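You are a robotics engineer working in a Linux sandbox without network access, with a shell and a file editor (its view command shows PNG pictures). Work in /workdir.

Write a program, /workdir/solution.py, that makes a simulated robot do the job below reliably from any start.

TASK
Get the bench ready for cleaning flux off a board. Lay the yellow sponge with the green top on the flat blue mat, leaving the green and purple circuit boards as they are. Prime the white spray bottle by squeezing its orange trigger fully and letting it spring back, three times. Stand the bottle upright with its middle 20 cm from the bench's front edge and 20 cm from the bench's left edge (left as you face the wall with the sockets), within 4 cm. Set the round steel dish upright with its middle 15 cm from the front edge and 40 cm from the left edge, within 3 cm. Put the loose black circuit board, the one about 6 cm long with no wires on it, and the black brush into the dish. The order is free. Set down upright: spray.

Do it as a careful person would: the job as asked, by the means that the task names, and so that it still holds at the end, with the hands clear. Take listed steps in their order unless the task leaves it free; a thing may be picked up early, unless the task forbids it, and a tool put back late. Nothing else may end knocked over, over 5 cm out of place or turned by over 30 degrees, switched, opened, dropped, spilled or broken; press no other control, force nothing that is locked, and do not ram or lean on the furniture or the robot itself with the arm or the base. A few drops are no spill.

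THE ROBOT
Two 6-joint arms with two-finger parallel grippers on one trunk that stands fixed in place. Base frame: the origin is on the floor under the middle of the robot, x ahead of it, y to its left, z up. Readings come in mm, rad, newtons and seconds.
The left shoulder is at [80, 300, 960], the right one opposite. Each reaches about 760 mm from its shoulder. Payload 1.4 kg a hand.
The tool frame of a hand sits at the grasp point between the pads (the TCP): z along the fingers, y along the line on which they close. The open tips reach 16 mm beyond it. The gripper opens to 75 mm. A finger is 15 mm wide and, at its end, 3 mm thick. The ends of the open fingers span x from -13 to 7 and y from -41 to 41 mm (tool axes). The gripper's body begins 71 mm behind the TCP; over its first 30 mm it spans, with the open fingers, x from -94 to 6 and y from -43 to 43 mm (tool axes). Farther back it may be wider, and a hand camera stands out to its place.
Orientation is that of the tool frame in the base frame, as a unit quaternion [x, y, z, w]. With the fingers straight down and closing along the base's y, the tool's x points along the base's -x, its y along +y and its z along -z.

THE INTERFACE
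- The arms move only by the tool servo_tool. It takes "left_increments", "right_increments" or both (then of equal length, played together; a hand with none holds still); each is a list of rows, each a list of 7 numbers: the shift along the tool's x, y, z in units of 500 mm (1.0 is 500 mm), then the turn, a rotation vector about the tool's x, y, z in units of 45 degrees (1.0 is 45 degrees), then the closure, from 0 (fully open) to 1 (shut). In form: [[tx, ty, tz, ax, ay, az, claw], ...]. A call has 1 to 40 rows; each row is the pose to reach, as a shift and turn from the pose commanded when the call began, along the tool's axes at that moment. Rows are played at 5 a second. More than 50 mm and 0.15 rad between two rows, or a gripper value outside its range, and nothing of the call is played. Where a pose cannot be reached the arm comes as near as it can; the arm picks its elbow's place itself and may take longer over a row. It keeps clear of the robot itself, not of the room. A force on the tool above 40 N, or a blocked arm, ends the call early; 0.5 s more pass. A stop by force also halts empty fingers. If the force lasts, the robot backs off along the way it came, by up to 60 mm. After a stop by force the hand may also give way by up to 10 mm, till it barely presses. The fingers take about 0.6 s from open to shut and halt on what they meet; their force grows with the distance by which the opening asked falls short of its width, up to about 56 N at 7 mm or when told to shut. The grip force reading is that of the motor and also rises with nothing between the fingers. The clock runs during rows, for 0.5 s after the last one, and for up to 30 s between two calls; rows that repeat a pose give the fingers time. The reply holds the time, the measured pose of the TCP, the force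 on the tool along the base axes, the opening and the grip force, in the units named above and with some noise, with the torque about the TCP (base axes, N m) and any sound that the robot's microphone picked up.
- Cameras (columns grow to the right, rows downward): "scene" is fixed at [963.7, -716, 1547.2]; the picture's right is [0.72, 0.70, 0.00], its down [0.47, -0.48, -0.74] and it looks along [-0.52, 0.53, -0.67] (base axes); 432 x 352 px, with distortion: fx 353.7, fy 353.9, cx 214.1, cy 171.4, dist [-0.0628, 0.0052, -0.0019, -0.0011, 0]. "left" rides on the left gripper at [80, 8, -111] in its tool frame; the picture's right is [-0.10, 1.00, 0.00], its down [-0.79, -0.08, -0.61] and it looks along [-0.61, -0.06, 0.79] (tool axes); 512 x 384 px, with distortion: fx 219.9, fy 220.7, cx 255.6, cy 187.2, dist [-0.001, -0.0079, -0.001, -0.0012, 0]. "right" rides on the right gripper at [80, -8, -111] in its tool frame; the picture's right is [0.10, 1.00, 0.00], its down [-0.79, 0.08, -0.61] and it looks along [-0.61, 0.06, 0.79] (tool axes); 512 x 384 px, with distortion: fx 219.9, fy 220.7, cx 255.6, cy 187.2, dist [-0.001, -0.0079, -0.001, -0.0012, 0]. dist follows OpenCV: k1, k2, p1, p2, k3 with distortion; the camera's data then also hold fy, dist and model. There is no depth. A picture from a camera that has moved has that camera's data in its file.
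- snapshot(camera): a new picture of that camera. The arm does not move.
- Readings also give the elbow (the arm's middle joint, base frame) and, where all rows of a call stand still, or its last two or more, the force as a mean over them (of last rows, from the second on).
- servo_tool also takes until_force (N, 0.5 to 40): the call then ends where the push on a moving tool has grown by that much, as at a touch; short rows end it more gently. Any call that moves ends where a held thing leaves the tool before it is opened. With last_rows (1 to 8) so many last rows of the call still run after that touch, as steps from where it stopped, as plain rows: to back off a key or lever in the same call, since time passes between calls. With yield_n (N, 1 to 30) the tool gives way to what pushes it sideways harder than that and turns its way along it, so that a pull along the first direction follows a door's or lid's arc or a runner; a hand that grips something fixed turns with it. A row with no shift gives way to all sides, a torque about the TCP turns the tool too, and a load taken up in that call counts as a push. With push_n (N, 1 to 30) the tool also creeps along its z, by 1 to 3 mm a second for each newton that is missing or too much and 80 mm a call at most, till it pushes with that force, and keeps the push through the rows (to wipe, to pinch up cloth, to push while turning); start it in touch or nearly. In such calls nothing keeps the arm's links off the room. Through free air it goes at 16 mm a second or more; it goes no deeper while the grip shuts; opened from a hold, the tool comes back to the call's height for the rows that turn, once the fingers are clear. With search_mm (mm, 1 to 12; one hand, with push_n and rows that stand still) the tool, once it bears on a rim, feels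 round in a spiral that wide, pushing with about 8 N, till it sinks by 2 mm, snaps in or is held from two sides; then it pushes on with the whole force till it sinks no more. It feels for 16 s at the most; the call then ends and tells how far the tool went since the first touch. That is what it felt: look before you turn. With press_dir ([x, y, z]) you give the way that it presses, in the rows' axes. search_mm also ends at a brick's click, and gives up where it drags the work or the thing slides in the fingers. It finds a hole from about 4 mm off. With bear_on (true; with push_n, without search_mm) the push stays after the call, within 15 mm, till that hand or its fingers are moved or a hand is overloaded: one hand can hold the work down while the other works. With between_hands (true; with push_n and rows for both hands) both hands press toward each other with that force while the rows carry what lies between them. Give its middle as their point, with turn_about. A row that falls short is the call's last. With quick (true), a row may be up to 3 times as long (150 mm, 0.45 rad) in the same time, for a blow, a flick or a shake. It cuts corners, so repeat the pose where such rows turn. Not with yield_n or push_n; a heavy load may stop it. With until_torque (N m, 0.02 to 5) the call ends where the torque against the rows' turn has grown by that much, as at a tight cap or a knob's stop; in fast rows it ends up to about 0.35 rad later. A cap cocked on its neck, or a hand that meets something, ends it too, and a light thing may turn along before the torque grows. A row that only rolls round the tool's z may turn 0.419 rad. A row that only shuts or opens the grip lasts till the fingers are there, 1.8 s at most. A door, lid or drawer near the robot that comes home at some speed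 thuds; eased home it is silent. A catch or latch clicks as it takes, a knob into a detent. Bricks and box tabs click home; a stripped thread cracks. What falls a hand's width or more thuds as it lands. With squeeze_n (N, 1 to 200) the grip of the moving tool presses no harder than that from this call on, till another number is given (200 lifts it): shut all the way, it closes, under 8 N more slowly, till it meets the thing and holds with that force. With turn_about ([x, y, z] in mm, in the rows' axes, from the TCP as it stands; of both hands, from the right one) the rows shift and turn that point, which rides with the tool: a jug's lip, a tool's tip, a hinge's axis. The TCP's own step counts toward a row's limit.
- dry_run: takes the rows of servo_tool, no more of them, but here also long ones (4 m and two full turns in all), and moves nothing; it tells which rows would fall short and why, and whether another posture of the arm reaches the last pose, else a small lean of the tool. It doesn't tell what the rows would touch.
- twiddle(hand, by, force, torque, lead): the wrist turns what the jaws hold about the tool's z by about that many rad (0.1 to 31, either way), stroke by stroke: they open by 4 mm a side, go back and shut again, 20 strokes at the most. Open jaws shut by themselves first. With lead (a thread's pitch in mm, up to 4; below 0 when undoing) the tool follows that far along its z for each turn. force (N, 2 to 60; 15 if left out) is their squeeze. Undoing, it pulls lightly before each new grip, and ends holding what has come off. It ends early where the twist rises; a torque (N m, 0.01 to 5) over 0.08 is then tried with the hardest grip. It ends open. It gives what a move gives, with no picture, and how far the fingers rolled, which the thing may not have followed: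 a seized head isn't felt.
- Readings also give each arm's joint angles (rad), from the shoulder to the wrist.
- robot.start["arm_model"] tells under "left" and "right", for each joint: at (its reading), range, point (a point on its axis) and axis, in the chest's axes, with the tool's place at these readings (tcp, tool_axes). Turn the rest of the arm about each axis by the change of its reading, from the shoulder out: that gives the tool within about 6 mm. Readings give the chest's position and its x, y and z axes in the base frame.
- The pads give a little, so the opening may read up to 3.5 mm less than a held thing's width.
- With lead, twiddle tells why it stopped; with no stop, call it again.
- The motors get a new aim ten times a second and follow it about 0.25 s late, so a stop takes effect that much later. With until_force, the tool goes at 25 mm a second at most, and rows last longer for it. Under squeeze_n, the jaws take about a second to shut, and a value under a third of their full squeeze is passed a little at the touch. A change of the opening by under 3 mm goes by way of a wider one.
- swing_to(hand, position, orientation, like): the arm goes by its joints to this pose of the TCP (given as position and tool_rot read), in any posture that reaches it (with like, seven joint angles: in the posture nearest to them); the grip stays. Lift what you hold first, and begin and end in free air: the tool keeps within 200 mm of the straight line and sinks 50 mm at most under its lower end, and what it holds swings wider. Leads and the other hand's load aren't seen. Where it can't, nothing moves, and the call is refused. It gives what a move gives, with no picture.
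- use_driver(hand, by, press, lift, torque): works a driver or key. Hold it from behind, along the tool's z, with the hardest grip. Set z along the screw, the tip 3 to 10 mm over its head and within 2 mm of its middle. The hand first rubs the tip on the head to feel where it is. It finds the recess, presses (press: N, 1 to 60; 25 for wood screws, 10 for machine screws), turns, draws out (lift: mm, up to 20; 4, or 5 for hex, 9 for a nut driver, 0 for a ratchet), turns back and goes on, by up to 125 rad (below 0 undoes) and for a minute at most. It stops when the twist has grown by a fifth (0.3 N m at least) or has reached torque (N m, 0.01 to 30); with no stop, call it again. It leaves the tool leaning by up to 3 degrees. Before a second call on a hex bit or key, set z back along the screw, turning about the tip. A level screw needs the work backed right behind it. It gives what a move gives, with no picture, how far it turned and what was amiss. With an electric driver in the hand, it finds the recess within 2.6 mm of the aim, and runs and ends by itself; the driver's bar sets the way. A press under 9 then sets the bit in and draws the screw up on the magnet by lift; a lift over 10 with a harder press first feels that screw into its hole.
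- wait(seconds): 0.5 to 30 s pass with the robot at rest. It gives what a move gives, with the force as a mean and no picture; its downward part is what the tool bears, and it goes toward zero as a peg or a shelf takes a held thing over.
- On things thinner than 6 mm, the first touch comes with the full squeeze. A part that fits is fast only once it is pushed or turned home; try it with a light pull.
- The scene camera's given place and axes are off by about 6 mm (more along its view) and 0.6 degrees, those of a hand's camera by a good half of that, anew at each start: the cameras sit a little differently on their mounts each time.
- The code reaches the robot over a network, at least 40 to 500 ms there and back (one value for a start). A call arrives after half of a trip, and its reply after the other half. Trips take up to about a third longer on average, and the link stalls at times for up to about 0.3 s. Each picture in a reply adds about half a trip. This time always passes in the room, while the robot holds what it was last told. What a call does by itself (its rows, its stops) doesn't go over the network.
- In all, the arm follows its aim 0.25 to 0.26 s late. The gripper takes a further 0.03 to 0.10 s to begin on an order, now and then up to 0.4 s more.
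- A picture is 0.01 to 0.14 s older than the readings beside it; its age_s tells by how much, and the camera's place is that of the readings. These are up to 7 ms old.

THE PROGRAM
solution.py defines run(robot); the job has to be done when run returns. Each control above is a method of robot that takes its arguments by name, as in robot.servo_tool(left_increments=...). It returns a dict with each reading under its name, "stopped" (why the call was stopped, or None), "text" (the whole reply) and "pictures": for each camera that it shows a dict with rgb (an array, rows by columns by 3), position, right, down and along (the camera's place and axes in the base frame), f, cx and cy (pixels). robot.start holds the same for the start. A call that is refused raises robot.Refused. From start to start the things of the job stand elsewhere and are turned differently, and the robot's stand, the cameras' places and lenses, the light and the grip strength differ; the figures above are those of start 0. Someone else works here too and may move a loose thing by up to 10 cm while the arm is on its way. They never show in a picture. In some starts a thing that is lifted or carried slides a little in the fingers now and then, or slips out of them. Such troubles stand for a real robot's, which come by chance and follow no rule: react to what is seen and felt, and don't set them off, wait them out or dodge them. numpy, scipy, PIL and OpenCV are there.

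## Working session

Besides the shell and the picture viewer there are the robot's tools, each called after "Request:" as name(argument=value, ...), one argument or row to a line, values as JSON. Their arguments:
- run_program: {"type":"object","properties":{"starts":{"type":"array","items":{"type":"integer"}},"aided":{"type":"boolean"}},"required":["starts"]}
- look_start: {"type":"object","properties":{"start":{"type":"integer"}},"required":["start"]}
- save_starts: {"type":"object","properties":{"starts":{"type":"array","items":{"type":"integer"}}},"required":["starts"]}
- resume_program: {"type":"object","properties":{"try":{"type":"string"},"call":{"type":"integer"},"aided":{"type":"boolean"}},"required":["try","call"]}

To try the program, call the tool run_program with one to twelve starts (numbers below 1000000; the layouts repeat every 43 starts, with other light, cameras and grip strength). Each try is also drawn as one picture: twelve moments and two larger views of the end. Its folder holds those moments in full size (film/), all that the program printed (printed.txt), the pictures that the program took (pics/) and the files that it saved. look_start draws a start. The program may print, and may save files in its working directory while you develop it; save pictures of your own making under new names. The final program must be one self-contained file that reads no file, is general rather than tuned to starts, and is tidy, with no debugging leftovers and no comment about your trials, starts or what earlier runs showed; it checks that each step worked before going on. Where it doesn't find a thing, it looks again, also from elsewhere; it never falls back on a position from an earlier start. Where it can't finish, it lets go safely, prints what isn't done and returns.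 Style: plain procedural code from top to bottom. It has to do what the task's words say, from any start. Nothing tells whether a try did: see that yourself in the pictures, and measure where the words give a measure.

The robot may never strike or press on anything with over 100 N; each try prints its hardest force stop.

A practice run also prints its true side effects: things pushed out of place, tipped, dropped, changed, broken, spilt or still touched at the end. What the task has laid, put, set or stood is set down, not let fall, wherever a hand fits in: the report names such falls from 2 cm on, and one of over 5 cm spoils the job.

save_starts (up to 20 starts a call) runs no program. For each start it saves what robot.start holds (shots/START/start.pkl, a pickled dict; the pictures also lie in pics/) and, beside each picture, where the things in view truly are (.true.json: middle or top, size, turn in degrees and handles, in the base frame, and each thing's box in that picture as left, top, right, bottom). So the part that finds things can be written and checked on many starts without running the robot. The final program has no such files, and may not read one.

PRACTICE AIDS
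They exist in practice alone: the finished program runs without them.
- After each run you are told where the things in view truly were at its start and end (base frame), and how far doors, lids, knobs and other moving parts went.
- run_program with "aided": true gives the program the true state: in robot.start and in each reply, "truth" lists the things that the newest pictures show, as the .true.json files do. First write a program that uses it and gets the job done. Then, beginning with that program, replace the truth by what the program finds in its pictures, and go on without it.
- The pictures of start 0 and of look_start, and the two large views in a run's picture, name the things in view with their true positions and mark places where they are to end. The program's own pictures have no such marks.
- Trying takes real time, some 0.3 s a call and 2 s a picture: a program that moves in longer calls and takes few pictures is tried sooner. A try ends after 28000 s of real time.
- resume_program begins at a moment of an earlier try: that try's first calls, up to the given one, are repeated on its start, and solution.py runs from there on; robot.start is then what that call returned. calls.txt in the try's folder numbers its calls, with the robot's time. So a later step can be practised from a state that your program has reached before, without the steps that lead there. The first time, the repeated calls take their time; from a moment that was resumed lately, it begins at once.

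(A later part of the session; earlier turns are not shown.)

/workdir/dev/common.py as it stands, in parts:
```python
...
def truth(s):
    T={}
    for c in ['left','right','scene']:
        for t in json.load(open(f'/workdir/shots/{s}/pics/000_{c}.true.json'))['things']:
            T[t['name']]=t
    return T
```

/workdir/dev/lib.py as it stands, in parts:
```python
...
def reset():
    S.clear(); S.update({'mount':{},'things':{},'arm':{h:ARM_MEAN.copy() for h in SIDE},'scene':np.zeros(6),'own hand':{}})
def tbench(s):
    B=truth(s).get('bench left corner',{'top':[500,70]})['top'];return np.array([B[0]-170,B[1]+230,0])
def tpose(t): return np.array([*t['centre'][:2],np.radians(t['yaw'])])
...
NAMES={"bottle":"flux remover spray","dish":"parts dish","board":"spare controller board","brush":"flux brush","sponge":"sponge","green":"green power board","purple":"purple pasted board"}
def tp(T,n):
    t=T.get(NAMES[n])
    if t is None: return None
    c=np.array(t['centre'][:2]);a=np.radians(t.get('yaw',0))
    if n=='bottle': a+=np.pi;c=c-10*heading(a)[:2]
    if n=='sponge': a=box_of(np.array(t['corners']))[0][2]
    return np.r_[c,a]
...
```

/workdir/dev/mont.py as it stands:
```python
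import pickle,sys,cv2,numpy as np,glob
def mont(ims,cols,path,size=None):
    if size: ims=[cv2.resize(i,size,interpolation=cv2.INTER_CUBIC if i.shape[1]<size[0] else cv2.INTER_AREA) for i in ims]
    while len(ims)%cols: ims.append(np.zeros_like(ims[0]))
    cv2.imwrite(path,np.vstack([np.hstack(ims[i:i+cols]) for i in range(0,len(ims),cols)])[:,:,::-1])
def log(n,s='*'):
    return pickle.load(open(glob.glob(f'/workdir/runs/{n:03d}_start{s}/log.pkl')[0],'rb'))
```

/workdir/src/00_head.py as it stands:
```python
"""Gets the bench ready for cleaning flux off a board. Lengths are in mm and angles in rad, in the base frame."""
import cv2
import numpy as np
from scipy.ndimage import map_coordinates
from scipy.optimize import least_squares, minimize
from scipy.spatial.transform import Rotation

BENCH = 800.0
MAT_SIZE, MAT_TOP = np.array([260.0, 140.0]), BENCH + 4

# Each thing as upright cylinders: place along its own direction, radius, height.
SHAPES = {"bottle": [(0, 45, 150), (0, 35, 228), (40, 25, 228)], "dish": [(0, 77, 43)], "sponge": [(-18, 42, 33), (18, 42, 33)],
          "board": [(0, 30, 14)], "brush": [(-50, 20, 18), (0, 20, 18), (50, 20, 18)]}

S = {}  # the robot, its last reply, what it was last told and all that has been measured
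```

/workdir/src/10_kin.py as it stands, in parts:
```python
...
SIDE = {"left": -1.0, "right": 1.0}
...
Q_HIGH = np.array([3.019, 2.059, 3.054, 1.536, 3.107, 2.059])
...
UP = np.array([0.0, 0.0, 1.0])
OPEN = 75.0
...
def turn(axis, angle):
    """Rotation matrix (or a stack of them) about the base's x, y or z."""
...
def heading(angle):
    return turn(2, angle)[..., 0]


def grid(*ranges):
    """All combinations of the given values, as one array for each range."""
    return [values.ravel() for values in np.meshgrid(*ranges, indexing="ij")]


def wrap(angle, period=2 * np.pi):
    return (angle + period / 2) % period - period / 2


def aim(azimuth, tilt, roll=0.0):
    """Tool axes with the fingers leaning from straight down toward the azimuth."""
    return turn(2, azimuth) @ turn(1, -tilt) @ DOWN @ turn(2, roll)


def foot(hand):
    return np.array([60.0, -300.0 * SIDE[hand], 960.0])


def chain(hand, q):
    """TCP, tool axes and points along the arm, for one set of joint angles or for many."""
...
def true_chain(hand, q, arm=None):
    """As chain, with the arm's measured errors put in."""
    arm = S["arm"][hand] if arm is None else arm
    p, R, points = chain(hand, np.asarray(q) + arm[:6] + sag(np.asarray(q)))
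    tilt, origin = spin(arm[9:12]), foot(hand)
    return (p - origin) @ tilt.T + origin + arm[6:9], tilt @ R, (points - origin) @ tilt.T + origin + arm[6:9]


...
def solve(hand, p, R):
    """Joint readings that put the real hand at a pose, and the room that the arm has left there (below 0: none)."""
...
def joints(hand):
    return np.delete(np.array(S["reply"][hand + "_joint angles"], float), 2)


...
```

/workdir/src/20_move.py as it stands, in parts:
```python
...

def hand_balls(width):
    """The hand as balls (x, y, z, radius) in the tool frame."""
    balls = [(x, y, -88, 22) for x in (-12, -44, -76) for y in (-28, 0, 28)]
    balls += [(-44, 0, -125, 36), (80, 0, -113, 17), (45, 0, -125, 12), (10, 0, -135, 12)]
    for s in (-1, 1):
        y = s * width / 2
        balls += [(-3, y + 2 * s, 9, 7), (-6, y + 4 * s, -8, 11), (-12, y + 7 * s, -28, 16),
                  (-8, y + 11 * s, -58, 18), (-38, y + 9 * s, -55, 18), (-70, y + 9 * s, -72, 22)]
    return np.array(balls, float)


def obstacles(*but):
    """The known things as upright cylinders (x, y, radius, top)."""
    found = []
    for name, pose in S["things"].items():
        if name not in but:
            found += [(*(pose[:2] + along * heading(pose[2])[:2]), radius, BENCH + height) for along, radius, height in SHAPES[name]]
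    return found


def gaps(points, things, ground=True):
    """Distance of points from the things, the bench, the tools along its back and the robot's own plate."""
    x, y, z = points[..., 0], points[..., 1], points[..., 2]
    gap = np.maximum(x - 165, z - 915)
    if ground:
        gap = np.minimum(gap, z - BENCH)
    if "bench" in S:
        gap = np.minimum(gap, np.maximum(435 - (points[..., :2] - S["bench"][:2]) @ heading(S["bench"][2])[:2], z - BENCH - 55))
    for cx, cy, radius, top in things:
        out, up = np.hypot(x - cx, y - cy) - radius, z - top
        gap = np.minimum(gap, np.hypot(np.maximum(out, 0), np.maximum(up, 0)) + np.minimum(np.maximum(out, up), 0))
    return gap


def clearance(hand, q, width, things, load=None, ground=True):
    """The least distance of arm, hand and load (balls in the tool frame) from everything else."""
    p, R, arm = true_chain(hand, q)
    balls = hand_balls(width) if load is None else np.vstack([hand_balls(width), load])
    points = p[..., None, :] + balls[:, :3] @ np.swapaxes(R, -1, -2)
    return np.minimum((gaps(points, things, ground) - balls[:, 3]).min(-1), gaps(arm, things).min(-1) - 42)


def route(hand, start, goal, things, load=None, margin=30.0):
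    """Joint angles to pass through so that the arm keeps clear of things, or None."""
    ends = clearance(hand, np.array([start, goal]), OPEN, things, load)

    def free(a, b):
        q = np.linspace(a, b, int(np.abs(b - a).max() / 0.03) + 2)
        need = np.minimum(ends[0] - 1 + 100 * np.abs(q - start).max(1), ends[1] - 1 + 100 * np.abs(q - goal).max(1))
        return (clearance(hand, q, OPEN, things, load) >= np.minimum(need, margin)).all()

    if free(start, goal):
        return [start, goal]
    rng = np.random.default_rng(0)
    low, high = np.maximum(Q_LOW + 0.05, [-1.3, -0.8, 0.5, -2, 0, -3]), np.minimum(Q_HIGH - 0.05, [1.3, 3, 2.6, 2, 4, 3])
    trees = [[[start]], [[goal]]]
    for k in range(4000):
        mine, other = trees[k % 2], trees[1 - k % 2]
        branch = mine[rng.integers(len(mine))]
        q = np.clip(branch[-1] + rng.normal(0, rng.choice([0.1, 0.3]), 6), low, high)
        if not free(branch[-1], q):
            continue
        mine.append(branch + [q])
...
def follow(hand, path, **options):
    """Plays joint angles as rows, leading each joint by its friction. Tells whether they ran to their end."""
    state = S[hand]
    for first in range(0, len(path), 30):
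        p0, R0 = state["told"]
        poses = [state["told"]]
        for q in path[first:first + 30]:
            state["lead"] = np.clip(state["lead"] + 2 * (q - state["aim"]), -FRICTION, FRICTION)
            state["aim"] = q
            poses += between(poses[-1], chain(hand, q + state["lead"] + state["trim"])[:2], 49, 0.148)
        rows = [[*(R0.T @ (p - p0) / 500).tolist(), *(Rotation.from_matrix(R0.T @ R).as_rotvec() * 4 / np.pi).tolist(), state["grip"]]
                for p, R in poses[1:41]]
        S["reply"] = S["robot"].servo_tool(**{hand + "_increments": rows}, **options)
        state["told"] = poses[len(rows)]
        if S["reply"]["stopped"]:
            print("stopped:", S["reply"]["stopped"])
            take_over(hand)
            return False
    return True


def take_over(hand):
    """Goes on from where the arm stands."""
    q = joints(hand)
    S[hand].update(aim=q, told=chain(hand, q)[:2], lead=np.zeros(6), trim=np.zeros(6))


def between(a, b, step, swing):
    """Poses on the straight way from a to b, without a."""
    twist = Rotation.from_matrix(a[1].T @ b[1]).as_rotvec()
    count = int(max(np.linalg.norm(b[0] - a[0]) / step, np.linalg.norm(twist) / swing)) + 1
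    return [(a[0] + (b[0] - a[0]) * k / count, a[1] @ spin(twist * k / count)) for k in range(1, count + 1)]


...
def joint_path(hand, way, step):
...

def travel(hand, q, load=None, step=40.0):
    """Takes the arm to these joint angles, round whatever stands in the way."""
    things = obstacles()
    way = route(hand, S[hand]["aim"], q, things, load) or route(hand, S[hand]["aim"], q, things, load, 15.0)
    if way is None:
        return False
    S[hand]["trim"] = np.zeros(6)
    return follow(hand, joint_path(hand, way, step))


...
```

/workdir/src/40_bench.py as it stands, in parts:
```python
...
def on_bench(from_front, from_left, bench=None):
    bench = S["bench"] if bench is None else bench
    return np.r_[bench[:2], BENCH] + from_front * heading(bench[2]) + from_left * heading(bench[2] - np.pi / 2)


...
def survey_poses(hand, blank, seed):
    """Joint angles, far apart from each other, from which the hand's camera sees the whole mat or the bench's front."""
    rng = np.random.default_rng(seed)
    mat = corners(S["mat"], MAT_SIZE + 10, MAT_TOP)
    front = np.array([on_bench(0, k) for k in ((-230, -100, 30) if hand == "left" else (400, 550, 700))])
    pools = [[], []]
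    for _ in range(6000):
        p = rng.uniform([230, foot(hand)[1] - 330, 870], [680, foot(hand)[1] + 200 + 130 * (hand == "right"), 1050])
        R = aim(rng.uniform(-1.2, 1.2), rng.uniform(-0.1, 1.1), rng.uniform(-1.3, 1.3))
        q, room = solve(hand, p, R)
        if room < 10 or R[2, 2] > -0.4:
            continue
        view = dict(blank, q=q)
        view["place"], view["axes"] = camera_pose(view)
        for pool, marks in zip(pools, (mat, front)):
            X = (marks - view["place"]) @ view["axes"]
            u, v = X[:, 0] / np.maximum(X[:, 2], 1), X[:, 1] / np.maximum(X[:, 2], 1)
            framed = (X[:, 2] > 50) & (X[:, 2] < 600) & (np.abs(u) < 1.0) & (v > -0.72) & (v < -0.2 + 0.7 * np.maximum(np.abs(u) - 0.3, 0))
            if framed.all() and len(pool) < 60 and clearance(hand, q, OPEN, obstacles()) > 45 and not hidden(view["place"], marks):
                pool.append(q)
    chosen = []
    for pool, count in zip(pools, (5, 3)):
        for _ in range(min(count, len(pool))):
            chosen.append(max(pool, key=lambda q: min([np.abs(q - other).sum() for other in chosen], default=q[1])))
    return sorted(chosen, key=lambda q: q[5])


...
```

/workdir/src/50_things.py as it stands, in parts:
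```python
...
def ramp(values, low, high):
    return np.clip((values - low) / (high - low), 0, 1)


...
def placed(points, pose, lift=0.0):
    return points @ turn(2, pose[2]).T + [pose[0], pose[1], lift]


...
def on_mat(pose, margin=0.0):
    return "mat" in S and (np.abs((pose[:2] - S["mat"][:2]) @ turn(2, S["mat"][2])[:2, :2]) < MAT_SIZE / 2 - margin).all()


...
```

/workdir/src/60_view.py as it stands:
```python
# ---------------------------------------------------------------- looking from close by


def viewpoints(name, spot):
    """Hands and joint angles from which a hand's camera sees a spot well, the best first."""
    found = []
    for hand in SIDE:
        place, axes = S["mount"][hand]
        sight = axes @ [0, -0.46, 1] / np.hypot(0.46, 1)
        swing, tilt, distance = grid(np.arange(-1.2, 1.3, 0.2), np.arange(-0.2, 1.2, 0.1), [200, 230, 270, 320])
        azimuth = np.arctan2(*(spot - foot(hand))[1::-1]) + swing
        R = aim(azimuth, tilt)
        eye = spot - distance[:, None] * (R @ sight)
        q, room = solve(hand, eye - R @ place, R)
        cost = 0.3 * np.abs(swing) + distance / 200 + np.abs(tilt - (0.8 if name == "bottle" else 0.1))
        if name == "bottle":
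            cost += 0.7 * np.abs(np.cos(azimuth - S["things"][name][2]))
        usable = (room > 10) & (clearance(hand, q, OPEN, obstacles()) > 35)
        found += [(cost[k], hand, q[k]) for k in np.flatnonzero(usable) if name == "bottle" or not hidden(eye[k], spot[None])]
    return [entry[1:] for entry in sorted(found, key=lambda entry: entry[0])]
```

View /workdir/dev/b.png

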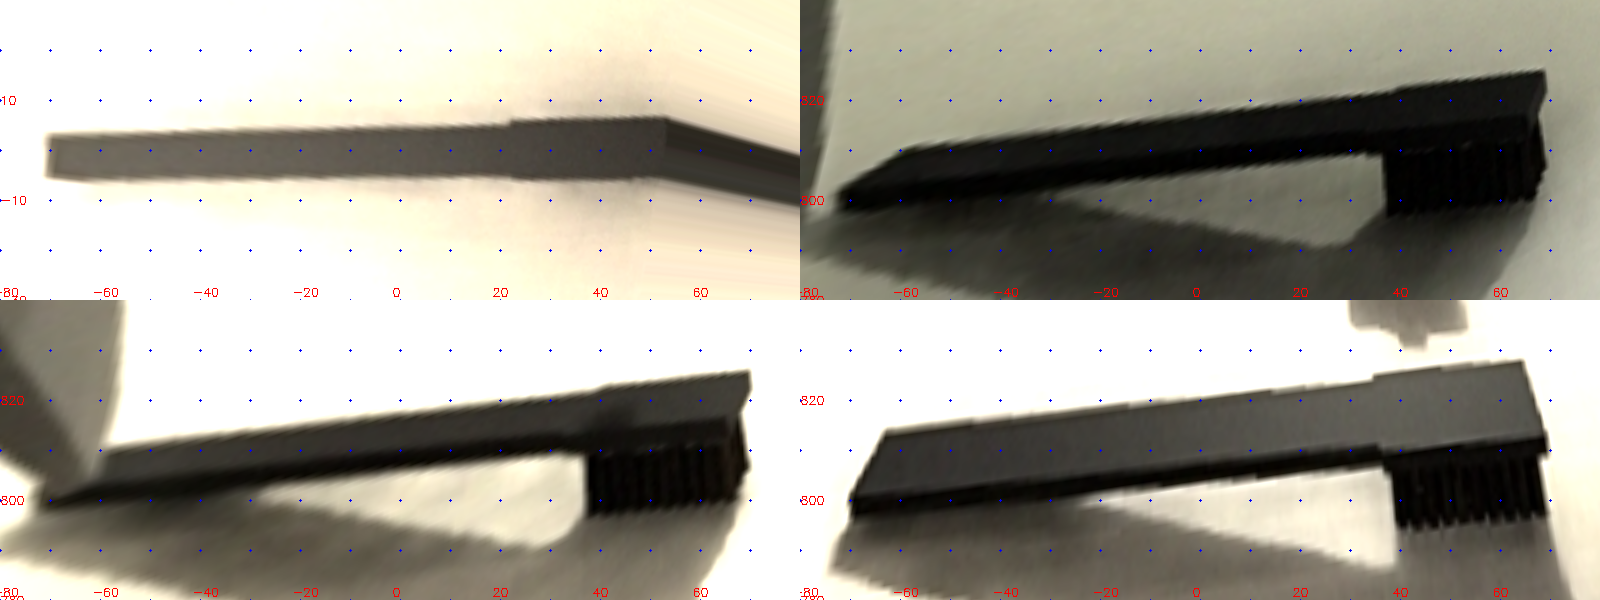

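```bash
cd /workdir; python3 - <<'E'
s=open('src/00_head.py').read()
a=s.index('# Each thing as upright');b=s.index('S = {}')
s=s[:a]+'''# The room that each thing takes, as upright boxes with round corners: place along it, half length, half width, rounding, height.
SHAPES = {"bottle": [(0, 15, 0, 27, 140), (10, 35, 0, 17, 227)], "dish": [(0, 0, 0, 75, 43)], "sponge": [(0, 40, 25, 7, 35)],
          "board": [(0, 26, 14.5, 0, 13)], "brush": [(0, 68, 6, 0, 21)], "green": [(0, 35, 23, 0, 16)], "purple": [(0, 22, 16, 0, 8)]}

'''+s[b:]
open('src/00_head.py','w').write(s)

s=open('src/20_move.py').read()
a=s.index('def hand_balls');b=s.index('def route')
s=s[:a]+'''def hand_balls(width):
    """The hand as balls (x, y, z, radius) in the tool frame."""
    balls = [(x, y, -88, 22) for x in (-12, -44, -76) for y in (-28, 0, 28)]
    balls += [(-44, 0, -125, 36), (82, 0, -115, 19), (45, 0, -125, 12), (10, 0, -135, 12)]
    for s in (-1, 1):
        y = s * width / 2
        balls += [(3, y + 2 * s, 12, 4), (-1, y + 3 * s, 3, 6), (-6, y + 4 * s, -10, 10), (-12, y + 7 * s, -28, 15),
                  (-8, y + 11 * s, -58, 18), (-38, y + 9 * s, -55, 18), (-70, y + 9 * s, -72, 22)]
    return np.array(balls, float)


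def outside(points, pose, shape):
    """How far points lie outside a rounded box, seen from above."""
    along, half_length, half_width, rounding = shape[:4]
    local = np.abs((points[..., :2] - pose[:2]) @ turn(2, pose[2])[:2, :2] - [along, 0]) - [half_length, half_width]
    return np.linalg.norm(np.maximum(local, 0), axis=-1) + np.minimum(local.max(-1), 0) - rounding


def gaps(points, but=None, ground=True):
    """Distance of points from the things, the bench, the tools along its back and the robot's own plate."""
    z = points[..., 2]
    gap = np.maximum(points[..., 0] - 165, z - 915)
    if ground:
        gap = np.minimum(gap, z - BENCH)
    if "bench" in S:
        gap = np.minimum(gap, np.maximum(435 - (points[..., :2] - S["bench"][:2]) @ heading(S["bench"][2])[:2], z - BENCH - 55))
    for name, pose in S["things"].items():
        for shape in SHAPES[name] if name != but else []:
            out, up = outside(points, pose, shape), z - BENCH - shape[4]
            if name == "dish" and but in ("board", "brush"):
                out = np.abs(out + 2) - 2
            gap = np.minimum(gap, np.hypot(np.maximum(out, 0), np.maximum(up, 0)) + np.minimum(np.maximum(out, up), 0))
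    return gap


def clearance(hand, q, width=OPEN, at=None):
    """The least distance of arm and hand from everything else; at a thing, its fingers may come down to the bench."""
    p, R, arm = true_chain(hand, q)
    balls = hand_balls(width)
    points = p[..., None, :] + balls[:, :3] @ np.swapaxes(R, -1, -2)
    gap = np.minimum(gaps(points, at, False), points[..., 2] - BENCH + 50.0 * (balls[:, 2] > -40) * (at is not None)) - balls[:, 3]
    return np.minimum(gap.min(-1), gaps(arm).min(-1) - 42)


'''+s[b:]
s=s.replace('def route(hand, start, goal, things, load=None, margin=30.0):','def route(hand, start, goal, margin):')
s=s.replace('np.array([start, goal]), OPEN, things, load)','np.array([start, goal]))').replace('clearance(hand, q, OPEN, things, load)','clearance(hand, q)')
s=s.replace('[-1.3, -0.8, 0.5, -2, 0, -3]), np.minimum(Q_HIGH - 0.05, [1.3, 3, 2.6, 2, 4, 3])','[-1.3, -0.55, 0.5, -2, 0, -3]), np.minimum(Q_HIGH - 0.05, [1.3, 3, 2.4, 2, 4, 3])')
s=s.replace('''def travel(hand, q, load=None, step=40.0):
    """Takes the arm to these joint angles, round whatever stands in the way."""
    things = obstacles()
    way = route(hand, S[hand]["aim"], q, things, load) or route(hand, S[hand]["aim"], q, things, load, 15.0)
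    if way is None:
        return False
    S[hand]["trim"] = np.zeros(6)
    return follow(hand, joint_path(hand, way, step))
''','''def travel(hand, q):
    """Takes the empty hand to these joint angles, round whatever stands in the way."""
    way = route(hand, S[hand]["aim"], q, 45.0) or route(hand, S[hand]["aim"], q, 15.0)
    if way is None:
        return False
    S[hand]["trim"] = np.zeros(6)
    if not follow(hand, joint_path(hand, way, 36.0) + [q]):
        return False
    if np.abs(joints(hand) - q).max() > 0.05:
        swing(hand, q)
    return np.abs(joints(hand) - q).max() < 0.08
''')
s=s.replace('''            print("stopped:", S["reply"]["stopped"])
            take_over(hand)
''','''            print("stopped:", S["reply"]["stopped"])  # debug
            swing(hand, joints(hand))
''')
s=s.replace('''def between(a, b''','''def swing(hand, q):
    """Commands a pose close by outright, so that the steps which follow start from a known one."""
    p, R, _ = chain(hand, q)
    try:
        S["reply"] = S["robot"].swing_to(hand=hand, position=p.tolist(), orientation=Rotation.from_matrix(R).as_quat().tolist(),
                                         like=np.insert(q, 2, 0).tolist())
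    except S["robot"].Refused:
        q = joints(hand)
    go_on_from(hand, q)


def between(a, b''')
s=s.replace('''def take_over(hand):
    """Goes on from where the arm stands."""
    q = joints(hand)
''','''def go_on_from(hand, q):
''').replace('take_over(hand)','go_on_from(hand, joints(hand))')
open('src/20_move.py','w').write(s)
for f in ('src/40_bench.py','src/60_view.py'):
    s=open(f).read().replace('clearance(hand, q, OPEN, obstacles())','clearance(hand, q)');open(f,'w').write(s)
E
cat > src/70_plan.py <<'E'
# ---------------------------------------------------------------- planning

PINCH, TIP = np.array([2.0, 0.0, 10.0]), np.array([6.7, 0.0, 16.0])
TILTS = [0.0, 0.2, 0.4, 0.55, 0.7, 0.8, 0.87]
WIDTHS = {"sponge": [64], "board": [29, 52], "brush": [9], "dish": [2], "bottle": [22, 32]}


def grip_table(spots, heights, R, width, opening, cost, skew=0.0):
    """Grips that pinch at these spots, with the fingertips this high above the bench."""
    p = spots - R @ PINCH
    p[:, 2] = BENCH + heights - (R @ TIP)[:, 2]
    return [dict(zip(("p", "R", "width", "opening", "cost", "skew"), values))
            for values in zip(p, R, *[np.broadcast_to(column, len(p)) for column in (width, opening, cost, skew)])]


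def grips(name):
    """The ways to hold a thing, in its own frame. A skew grip turns the thing by that much as the fingers shut."""
    if name == "sponge":
        azimuth, tilt, back = grid([0, np.pi], TILTS, [0, 14, 28])
        return grip_table(-back[:, None] * heading(azimuth), 11, aim(azimuth, tilt), 64, OPEN, tilt + (back / 22) ** 2)
    if name == "board":
        side, tilt, back, skew = grid(range(4), TILTS, [-2, 6, 14], [0, -0.2, 0.2, -0.4, 0.4])
        across = side % 2 == 0
        cost = tilt + np.where(across, (back / 12) ** 2, 0.5 + (back / 5) ** 2) + 3 * np.abs(skew) * np.where(across, 1, 2)
        return grip_table(-back[:, None] * heading(side * np.pi / 2), 2.5, aim(side * np.pi / 2, tilt), np.where(across, 29, 52),
                          np.where(across, 52 + 30 * np.abs(skew), OPEN), cost, skew)
    if name == "brush":
        azimuth, tilt, along, skew = grid([0, np.pi], TILTS, [12, -5, 28], [0, -0.25, 0.25, -0.5, 0.5])
        return grip_table(along[:, None] * heading(0 * along), 2.5, aim(azimuth, tilt), 9, 40 + 30 * np.abs(skew),
                          tilt + np.abs(along - 12) / 25 + 3 * np.abs(skew), skew)
    if name == "dish":
        angle, side, tilt = grid(np.arange(24) * np.pi / 12, [-1, 1], TILTS[:5])
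        R = turn(2, angle) @ turn(1, 0.1) @ aim(side * np.pi / 2, tilt)
        return grip_table(71.5 * heading(angle), 19, R, 2, 36, tilt)
    azimuth, tilt = grid([0, np.pi], [0.6, 0.8, 1.0, 1.2, 1.4])
    head = [dict(p=(BENCH + 208) * UP, R=R, width=22, opening=64, cost=0.3 * abs(t - 0.9), skew=0) for R, t in zip(aim(azimuth, tilt), tilt)]
    side, lean, tilt = grid([-1, 1], [-0.15, 0, 0.15, 0.3], [1.3, 1.5])
    return head + [dict(p=(BENCH + 168) * UP, R=R, width=32, opening=47, cost=0.4 + abs(k - 0.1), skew=0)
                   for R, k in zip(aim(side * (np.pi / 2 - lean), tilt), lean)]


def trigger_grips():
    side, tilt = grid([-1, 1], [1.35, 1.5])
    return [dict(p=np.array([15.0, 0, BENCH + 163]), R=R, width=62, opening=OPEN, cost=0.0, skew=0) for R in aim(side * np.pi / 2, tilt)]


def hand_at(grip, poses, lift=0.0):
    """Where the hand is when it holds a thing at these poses."""
    R = turn(2, poses[..., 2])
    return R @ grip["p"] + poses * [1, 1, 0] + np.multiply.outer(lift, UP), R @ grip["R"]


def as_held(grip, pose):
    """The pose that a thing takes when the fingers shut on it."""
    spot = (grip["p"] + grip["R"] @ PINCH)[:2]
    return np.r_[pose[:2] + (turn(2, pose[2]) - turn(2, pose[2] + grip["skew"]))[:2, :2] @ spot, pose[2] + grip["skew"]]


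def way_out(name, R):
    """From a grip to the free air next to it."""
    if name == "bottle":
        return -85 * R[..., 2]
    return 60 * UP - 25 * R[..., 2] * [1, 1, 0]


def reach_room(hand, name, grip, poses, lift, width):
    """Room to reach and clearance from other things for the hand at a thing and on its way in."""
    p, R = hand_at(grip, poses, lift)
    q, room = solve(hand, np.array([p + share * way_out(name, R) for share in (0, 0.4, 1)]), np.array([R] * 3))
    room = np.where(cramped(q), -1, room).min(0)
    return room, (clearance(hand, q, width, name).min(0) if np.any(room > 0) else room)


def cramped(q):
    """Whether the arm is folded so far that it comes close to itself."""
    return (q[..., 1] < -0.6) | (q[..., 2] > 2.5)


def footprint(name):
    """Points on the outline and the underside of a thing."""
    x, y = grid(*[np.arange(-78, 79, 3.0)] * 2)
    points = np.c_[x, y, 0 * x + BENCH]
    depth = -np.min([outside(points, np.zeros(3), shape) for shape in SHAPES[name]], 0)
    return points[(depth >= 0) & (((depth < 3) & ((x + y) % 6 == 0)) | ((x % 18 == 0) & (y % 18 == 0)))]


def spread_out(name, poses, lift):
    """The footprint at each of these poses."""
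    return footprint(name) @ np.swapaxes(turn(2, poses[..., 2]), -1, -2) + (poses * [1, 1, 0] + np.multiply.outer(lift, UP))[..., None, :]


def thing_gap(name, poses, lift):
    return gaps(spread_out(name, poses, lift), name, False).min(-1)


def goal_spot(name):
    return on_bench(*{"bottle": (200, 200), "dish": (150, 400)}[name])


def goals(name):
    """Poses at which a thing may be set down for good, the height of the surface there and the cost of each."""
    if name == "sponge":
        u, v, yaw = grid(np.arange(-124, 125, 4.0), np.arange(-56, 57, 4.0), np.arange(18) * np.pi / 18)
        poses = placed(np.c_[u, v, 0 * u], S["mat"]) + np.outer(yaw + S["mat"][2], UP)
        poses = poses[np.min([outside(poses, S["things"][board], SHAPES[board][0]) for board in ("green", "purple")], 0) > 36]
        x, y = grid(np.linspace(-44, 44, 9), np.linspace(-30, 30, 11))
        under = np.c_[x, y, 0 * x] @ np.swapaxes(turn(2, poses[:, 2]), 1, 2) + poses[:, None] * [1, 1, 0]
        share = ramp(outside(under, S["mat"], (0, *MAT_SIZE / 2, 0)), 3, -3).mean(1)
        poses, share = poses[share > 0.62], share[share > 0.62]
        gap = thing_gap(name, poses, 0.0)
        poses, cost = poses[gap > 4.5], (14 * (1 - share) + 0.3 * np.maximum(9 - gap, 0))[gap > 4.5]
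        return np.vstack([poses, poses + np.pi * UP]), MAT_TOP - BENCH, np.r_[cost, cost]
    if name in ("board", "brush"):
        yaw, side = grid(np.arange(36) * np.pi / 18, [-1, 1] if name == "board" else [0])
        poses = S["things"]["dish"] * [1, 1, 0] + 31 * side[:, None] * heading(yaw + np.pi / 2) + np.outer(yaw, UP)
        other = "brush" if name == "board" else "board"
        if in_dish(other):
            gap = outside(spread_out(name, poses, 0.0), S["things"][other], SHAPES[other][0]).min(-1)
            return poses, 2.0, 0.3 * np.maximum(7 - gap, 0)
        toward = np.arctan2(*(S["things"]["dish"] - foot("right"))[1::-1])
        return poses, 2.0, 1.5 * wrap(yaw - toward, np.pi) ** 2
    angle, off, yaw = grid(np.arange(6) * np.pi / 3, [0, 12], np.arange(24) * np.pi / 12)
    keep = (off > 0) | (angle == 0)
    poses = goal_spot(name) * [1, 1, 0] + off[:, None] * heading(angle) + np.outer(yaw, UP) - 5 * (name == "bottle") * heading(yaw)
    poses, cost = poses[keep], off[keep] / 8
    if name == "bottle" and S["squeezes"] < 3:
        ease = np.max([np.minimum(*reach_room(hand, name, grip, poses, 0.0, OPEN)) for hand in SIDE for grip in trigger_grips()], 0)
        toward = np.arctan2(*(goal_spot(name) - foot("left"))[1::-1])
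        cost += 5 * (ease < 12) + wrap(poses[:, 2] - toward - np.pi / 2, np.pi) ** 2 + 0.3 * (np.sin(poses[:, 2]) < 0)
    free = thing_gap(name, poses, 0.0) > 8
    return poses[free], 0.0, cost[free]


def spare_spots(name):
    """Free places on the bench where a thing can wait, as goals gives them."""
    back, right, yaw = grid(np.arange(90, 300, 40), np.arange(70, 850, 45), np.arange(12) * np.pi / 6)
    poses = np.array([on_bench(*spot) for spot in zip(back, right)]) * [1, 1, 0] + np.outer(yaw, UP)
    free = (thing_gap(name, poses, 0.0) > 35) & (outside(poses, S["mat"], (0, *MAT_SIZE / 2, 0)) > 75)
    for other in ("bottle", "dish"):
        free &= (other == name) | (np.linalg.norm((poses - goal_spot(other))[:, :2], axis=1) > 150)
    return poses[free], 0.0, np.linalg.norm((poses - S["things"][name])[free, :2], axis=1) / 200


def in_dish(name):
    return name in S["things"] and "dish" in S["things"] and np.linalg.norm((S["things"][name] - S["things"]["dish"])[:2]) < 58


def surface(name):
    """How high above the bench a thing lies."""
    return 2.0 if name in ("board", "brush") and in_dish(name) else (MAT_TOP - BENCH) * on_mat(S["things"][name], -10)


def carry_path(hand, name, grip, start, goal):
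    """Poses and heights along which a held thing goes to its goal, as low as the things on the way let it; or None."""
    best, lifts = (np.inf, None), np.array([16.0, 26, 36, 48, 58, 70])
    across = np.cross((goal - start) * [1, 1, 0], UP)
    across /= np.linalg.norm(across) + 1e-6
    short = wrap(goal[2] - start[2])
    for bow, twist in zip(*grid([0, -90, 90, -180, 180], [short, short - np.copysign(2 * np.pi, short)])):
        share = np.linspace(0, 1, int((np.linalg.norm((goal - start)[:2]) + 2 * abs(bow)) / 20 + abs(twist) / 0.08) + 3)[:, None]
        poses = start + share * np.r_[(goal - start)[:2], twist] + bow * np.sin(np.pi * share) * across
        back = (poses[:, :2] - S["bench"][:2]) @ heading(S["bench"][2])[:2]
        left = (poses[:, :2] - S["bench"][:2]) @ heading(S["bench"][2] + np.pi / 2)[:2]
        if abs(bow) / 6 >= best[0] or back.min() < min(back[0], back[-1], 60) - 1 or left.max() > max(left[0], left[-1], -60) + 1:
            continue
        stack = np.broadcast_to(poses[:, None], (len(poses), len(lifts), 3))
        q, room = solve(hand, *hand_at(grip, stack, lifts))
        if room.max(1).min() < 0:
            continue
        gap = np.minimum(thing_gap(name, stack, lifts), clearance(hand, q, grip["width"], name))
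        need = np.minimum(12, np.minimum(gap[0].max() - 1 + 40 * share, gap[-1].max() - 1 + 40 * (1 - share)))
        if not (gap >= need).any(1).all():
            continue
        least = lifts[(gap >= need).argmax(1)]
        steps = np.abs(np.subtract.outer(np.arange(len(poses)), np.arange(len(poses))))
        heights = (least - 12 * np.maximum(steps - 1, 0)).max(1)
        q, room = solve(hand, *hand_at(grip, poses, heights))
        cost = heights.max() * (3 if name in ("bottle", "dish") else 0.5) + abs(bow) / 6
        if room.min() > 0 and np.abs(np.diff(q, axis=0)).max() < 0.4 and not cramped(q).any() and cost < best[0]:
            best = cost, (poses, heights)
    return best[1]


def strain(room, gap):
    """The cost of working close to the arm's limits or to other things."""
    return np.where((room > 1.5) & (gap > 1), np.maximum(15 - room, 0) / 12 + np.maximum(14 - gap, 0) / 6, np.inf)


def plan(name, targets, favour=None):
    """The best hand, grip and goal for moving a thing to one of the targets; or None."""
    poses, level, costs = targets
    options = []
    for hand in SIDE if len(poses) else []:
        for number, grip in enumerate(grips(name)):
            start = as_held(grip, S["things"][name])
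            if solve(hand, *hand_at(grip, start))[1] < 0:
                continue
            cost = grip["cost"] + strain(*reach_room(hand, name, grip, start, surface(name), grip["opening"]))
            cost += S["misses"].get((name, hand, number), 0) - 0.6 * (favour == (hand, number))
            if np.isinf(cost):
                continue
            room = solve(hand, *hand_at(grip, poses, level))[1]
            total = cost + costs + strain(room, 99) + 0.15 * np.abs(wrap(poses[:, 2] - start[2]))
            order = np.argsort(total)[:40]
            gap = reach_room(hand, name, grip, poses[order], level, min(grip["width"] + 12, OPEN))
            total = total[order] + strain(gap[0] + 99 * (gap[0] > 1.5), gap[1] + 8)
            options += [(total[k], hand, number, grip, start, poses[order[k]]) for k in np.argsort(total)[:12:4] if np.isfinite(total[k])]
    for cost, hand, number, grip, start, goal in sorted(options, key=lambda option: option[0])[:40]:
        if carry_path(hand, name, grip, start, goal) is not None:
            return {"hand": hand, "number": number, "grip": grip, "goal": goal, "level": level, "cost": cost}
    return None


E
cd dev; cat >> lib.py <<'E'
def true_world(s):
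    reset();T=truth(s);S['bench']=tbench(s)*1.0;S['mat']=tpose(T['blue heat-proof board']);S['squeezes']=0;S['misses']={}
    for n in NAMES:
        if tp(T,n) is not None: S['things'][n]=tp(T,n)
    m=S['mat']
    S['things']['green']=placed(np.array([-40.,0,0]),m)+[0,0,m[2]+0.1];S['things']['purple']=placed(np.array([65.,-10,0]),m)+[0,0,m[2]-0.14]
def share(p):
    x,y=grid(np.linspace(-46,46,24),np.linspace(-31,31,17));return (outside(placed(np.c_[x,y,0*x],p),S['mat'],(0,130,70,0))<0).mean()
E
cat > t2.py <<'E'
from lib import *
for s in map(int,sys.argv[1:]):
    true_world(s);line=f'{s:2d}'
    for n in ('sponge','bottle','dish','board','brush'):
        if n not in S['things']: line+=f' | {n} unseen';continue
        t=time.time();P=plan(n,goals(n))
        if P is None: line+=f' | {n} NONE';continue
        g=P['grip'];path=carry_path(P['hand'],n,g,as_held(g,S['things'][n]),P['goal'])
        line+=f" | {n[:3]} {P['hand'][0]} c{P['cost']:.1f} t{np.arccos(-g['R'][2,2]):.2f} w{g['width']} s{g['skew']} h{path[1].max():.0f} {time.time()-t:.1f}s"
        if n=='sponge': line+=f" cov{share(P['goal']):.2f} {((P['goal']-S['mat'])[:2]).round()}"
        S['things'][n]=P['goal']
    print(line,flush=True)
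E
(python3 t2.py $(seq 0 14) > o1.txt 2>&1 &); python3 t2.py $(seq 15 29) > o2.txt 2>&1; sleep 10; cat o1.txt o2.txt
```

```text
 0 | spo l c5.5 t0.87 w64 s0.0 h26 0.9s cov0.73 [-28. 112.] | bot l c0.5 t1.30 w32 s0 h16 0.5s | dis r c0.0 t0.10 w2 s0.0 h16 1.6s | boa r c1.4 t0.55 w52 s0.0 h58 1.6s | bru r c1.4 t0.40 w9 s0.0 h58 1.0s
 1 | spo l c5.0 t0.55 w64 s0.0 h36 0.8s cov0.73 [-28. 112.] | bot l c0.4 t1.20 w22 s0 h16 0.4s | dis l c0.0 t0.10 w2 s0.0 h16 1.9s | boa r c1.2 t0.20 w52 s0.0 h58 2.6s | bru r c1.6 t0.20 w9 s0.0 h58 1.6s
 2 | spo l c5.2 t0.70 w64 s0.0 h36 0.9s cov0.73 [-28. 112.] | bot l c0.7 t0.80 w22 s0 h16 0.6s | dis r c0.0 t0.10 w2 s0.0 h48 2.0s | boa r c1.7 t0.55 w29 s0.0 h58 1.4s | bru r c1.2 t0.20 w9 s0.0 h58 1.5s
 3 | spo l c5.3 t0.70 w64 s0.0 h36 1.0s cov0.73 [-28. 112.] | bot r c0.5 t1.40 w22 s0 h16 0.3s | dis r c0.0 t0.10 w2 s0.0 h16 1.6s | boa r c1.2 t0.40 w52 s0.0 h58 1.2s | bru r c1.2 t0.00 w9 s0.0 h58 1.7s
 4 | spo l c5.3 t0.70 w64 s0.0 h36 1.0s cov0.73 [-28. 112.] | bot l c0.6 t0.80 w22 s0 h16 0.4s | dis r c0.0 t0.10 w2 s0.0 h16 1.7s | boa r c3.2 t0.87 w52 s0.0 h58 0.4s | bru r c1.5 t0.55 w9 s0.0 h58 0.9s
 5 | spo l c5.4 t0.70 w64 s0.0 h36 0.7s cov0.73 [-28. 112.] | bot l c0.5 t1.30 w32 s0 h16 0.5s | dis r c0.0 t0.10 w2 s0.0 h26 2.2s | boa r c2.1 t0.70 w29 s0.0 h58 1.3s | bru r c2.5 t0.70 w9 s-0.25 h58 1.0s
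 6 | spo r c6.3 t0.87 w64 s0.0 h48 0.9s cov0.64 [  24. -120.] | bot l c0.6 t1.00 w22 s0 h16 0.5s | dis r c0.0 t0.10 w2 s0.0 h16 1.9s | boa r c1.4 t0.55 w52 s0.0 h58 1.2s | bru r c1.6 t0.40 w9 s0.0 h58 1.0s
 7 | spo r c6.8 t0.87 w64 s0.0 h36 0.8s cov0.64 [  24. -120.] | bot r c1.0 t1.50 w32 s0 h16 0.3s | dis l c0.0 t0.10 w2 s0.0 h16 2.4s | boa r c1.2 t0.40 w52 s0.0 h58 2.9s | bru r c1.5 t0.40 w9 s0.0 h58 1.9s
 8 | spo l c5.4 t0.70 w64 s0.0 h36 1.0s cov0.76 [-24. 112.] | bot l c0.3 t1.20 w22 s0 h16 0.5s | dis r c0.0 t0.10 w2 s0.0 h16 1.9s | boa r c0.7 t0.00 w52 s0.0 h58 1.9s | bru r c1.2 t0.20 w9 s0.0 h58 1.7s
 9 | spo l c5.1 t0.70 w64 s0.0 h36 1.0s cov0.77 [-20. 112.] | bot l c0.6 t1.00 w22 s0 h16 0.6s | dis r c0.0 t0.10 w2 s0.0 h16 1.9s | boa r c1.2 t0.40 w52 s0.0 h58 2.1s | bru r c1.4 t0.40 w9 s0.0 h58 1.3s
10 | spo l c5.1 t0.55 w64 s0.0 h36 1.5s cov0.73 [-28. 112.] | bot l c0.7 t0.80 w22 s0 h16 0.5s | dis r c0.0 t0.10 w2 s0.0 h16 2.3s | boa r c1.4 t0.20 w52 s0.0 h58 1.8s | bru r c1.2 t0.00 w9 s0.0 h58 1.9s
11 | spo l c5.3 t0.55 w64 s0.0 h36 0.8s cov0.73 [-28. 112.] | bot l c0.6 t1.30 w32 s0 h16 0.5s | dis r c0.0 t0.10 w2 s0.0 h16 2.5s | boa r c1.2 t0.55 w52 s0.0 h58 2.3s | bru r c1.2 t0.20 w9 s0.0 h58 2.0s
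12 | spo l c5.1 t0.55 w64 s0.0 h36 1.0s cov0.76 [-24. 112.] | bottle NONE | dis r c0.0 t0.10 w2 s0.0 h16 1.9s | boa r c3.6 t0.80 w29 s-0.4 h58 0.6s | bru r c1.2 t0.20 w9 s0.0 h58 1.5s
13 | spo l c5.2 t0.70 w64 s0.0 h26 0.6s cov0.73 [-28. 112.] | bot l c0.5 t1.00 w22 s0 h16 0.4s | dis l c0.0 t0.10 w2 s0.0 h16 2.0s | boa r c1.8 t0.55 w29 s0.0 h58 1.8s | bru r c2.5 t0.80 w9 s-0.25 h58 0.5s
14 | spo l c5.2 t0.55 w64 s0.0 h58 0.9s cov0.73 [-28. 112.] | bot r c1.0 t1.50 w32 s0 h16 0.4s | dis l c0.0 t0.10 w2 s0.0 h16 2.9s | boa r c1.3 t0.40 w52 s0.0 h58 2.1s | bru r c1.5 t0.40 w9 s0.0 h58 2.2s
15 | spo l c5.2 t0.70 w64 s0.0 h26 0.9s cov0.73 [-28. 112.] | bot l c2.1 t0.80 w22 s0 h16 0.3s | dis r c0.0 t0.10 w2 s0.0 h16 2.2s | boa r c2.1 t0.70 w29 s0.0 h58 1.0s | bru r c3.3 t0.80 w9 s-0.5 h58 0.4s
16 | spo r c6.6 t0.87 w64 s0.0 h36 0.6s cov0.65 [ -26. -119.] | bot l c1.0 t0.80 w22 s0 h16 0.4s | dis r c0.0 t0.10 w2 s0.0 h16 1.4s | boa r c1.6 t0.55 w29 s0.0 h58 1.3s | bru r c2.5 t0.55 w9 s0.25 h58 0.9s
17 | spo l c5.2 t0.70 w64 s0.0 h26 0.8s cov0.73 [-28. 112.] | bot l c0.7 t0.80 w22 s0 h16 0.3s | dis l c0.0 t0.10 w2 s0.0 h16 2.3s | boa r c1.9 t0.80 w52 s0.0 h58 1.8s | bru r c1.3 t0.40 w9 s0.0 h58 2.0s
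18 | spo l c6.3 t0.70 w64 s0.0 h16 1.0s cov0.63 [-59.  98.] | bot r c0.2 t1.40 w22 s0 h16 0.4s | dis r c0.0 t0.10 w2 s0.0 h16 1.7s | boa r c1.6 t0.55 w52 s0.0 h58 1.1s | bru r c1.4 t0.40 w9 s0.0 h58 1.5s
19 | spo l c5.2 t0.70 w64 s0.0 h36 0.8s cov0.73 [-28. 112.] | bot l c0.7 t0.80 w22 s0 h16 0.4s | dis l c0.0 t0.10 w2 s0.0 h16 2.4s | boa r c1.9 t0.80 w52 s0.0 h58 1.2s | bru r c1.4 t0.40 w9 s0.0 h58 1.4s
20 | spo l c5.0 t0.40 w64 s0.0 h36 1.3s cov0.73 [-28. 112.] | bot l c0.7 t1.30 w32 s0 h16 0.5s | dis l c0.0 t0.10 w2 s0.0 h36 2.6s | boa r c1.2 t0.40 w52 s0.0 h58 2.2s | bru r c1.4 t0.20 w9 s0.0 h58 1.7s
21 | spo l c4.9 t0.40 w64 s0.0 h36 0.8s cov0.73 [-28. 112.] | bot l c0.7 t1.00 w22 s0 h16 0.5s | dis l c0.0 t0.10 w2 s0.0 h16 3.0s | boa r c0.8 t0.00 w52 s0.0 h58 2.4s | bru r c1.3 t0.20 w9 s0.0 h58 1.7s
22 | spo r c6.9 t0.87 w64 s0.0 h36 0.8s cov0.65 [ -20. -120.] | bot l c0.8 t1.30 w32 s0 h16 0.5s | dis r c0.0 t0.10 w2 s0.0 h16 1.8s | boa r c3.5 t0.87 w52 s0.0 h58 0.7s | bru r c1.5 t0.40 w9 s0.0 h58 1.3s
23 | spo l c5.2 t0.70 w64 s0.0 h36 0.7s cov0.73 [-28. 112.] | bot l c0.5 t1.30 w32 s0 h16 0.4s | dis r c0.0 t0.10 w2 s0.0 h16 2.1s | boa r c0.7 t0.00 w52 s0.0 h58 2.5s | bru r c1.2 t0.00 w9 s0.0 h58 1.8s
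24 | sponge NONE | bot l c2.6 t1.30 w32 s0 h48 0.6s | dis r c0.0 t0.10 w2 s0.0 h16 1.8s | boa r c1.6 t0.55 w29 s0.0 h58 1.5s | bru r c1.5 t0.40 w9 s0.0 h58 1.3s
25 | sponge NONE | bot l c0.8 t0.80 w22 s0 h48 0.6s | dis l c0.0 t0.10 w2 s0.0 h16 2.2s | boa r c1.2 t0.40 w52 s0.0 h58 1.6s | bru r c2.8 t0.70 w9 s0.25 h58 1.0s
26 | sponge NONE | bot l c0.5 t1.00 w22 s0 h16 0.5s | dish NONE | boa r c1.2 t0.40 w52 s0.0 h58 2.3s | bru r c1.2 t0.00 w9 s0.0 h58 2.1s
27 | spo l c5.2 t0.55 w64 s0.0 h36 1.2s cov0.73 [-28. 112.] | bot l c0.5 t0.80 w22 s0 h16 0.6s | dis r c0.0 t0.10 w2 s0.0 h16 2.5s | boa r c1.5 t0.40 w52 s0.0 h58 2.2s | bru r c1.4 t0.40 w9 s0.0 h58 1.7s
28 | spo r c6.4 t0.87 w64 s0.0 h26 0.9s cov0.64 [  24. -120.] | bot r c0.6 t1.40 w22 s0 h16 0.5s | dis r c0.0 t0.10 w2 s0.0 h16 2.1s | boa r c0.7 t0.00 w52 s0.0 h58 2.0s | bru r c1.4 t0.40 w9 s0.0 h58 1.1s
29 | spo l c5.4 t0.70 w64 s0.0 h36 1.0s cov0.73 [-28. 112.] | bot l c0.5 t1.30 w32 s0 h16 0.4s | dis l c0.0 t0.10 w2 s0.0 h16 2.1s | boa r c1.7 t0.40 w52 s0.0 h58 2.0s | bru r c1.4 t0.40 w9 s0.0 h58 1.8s
```

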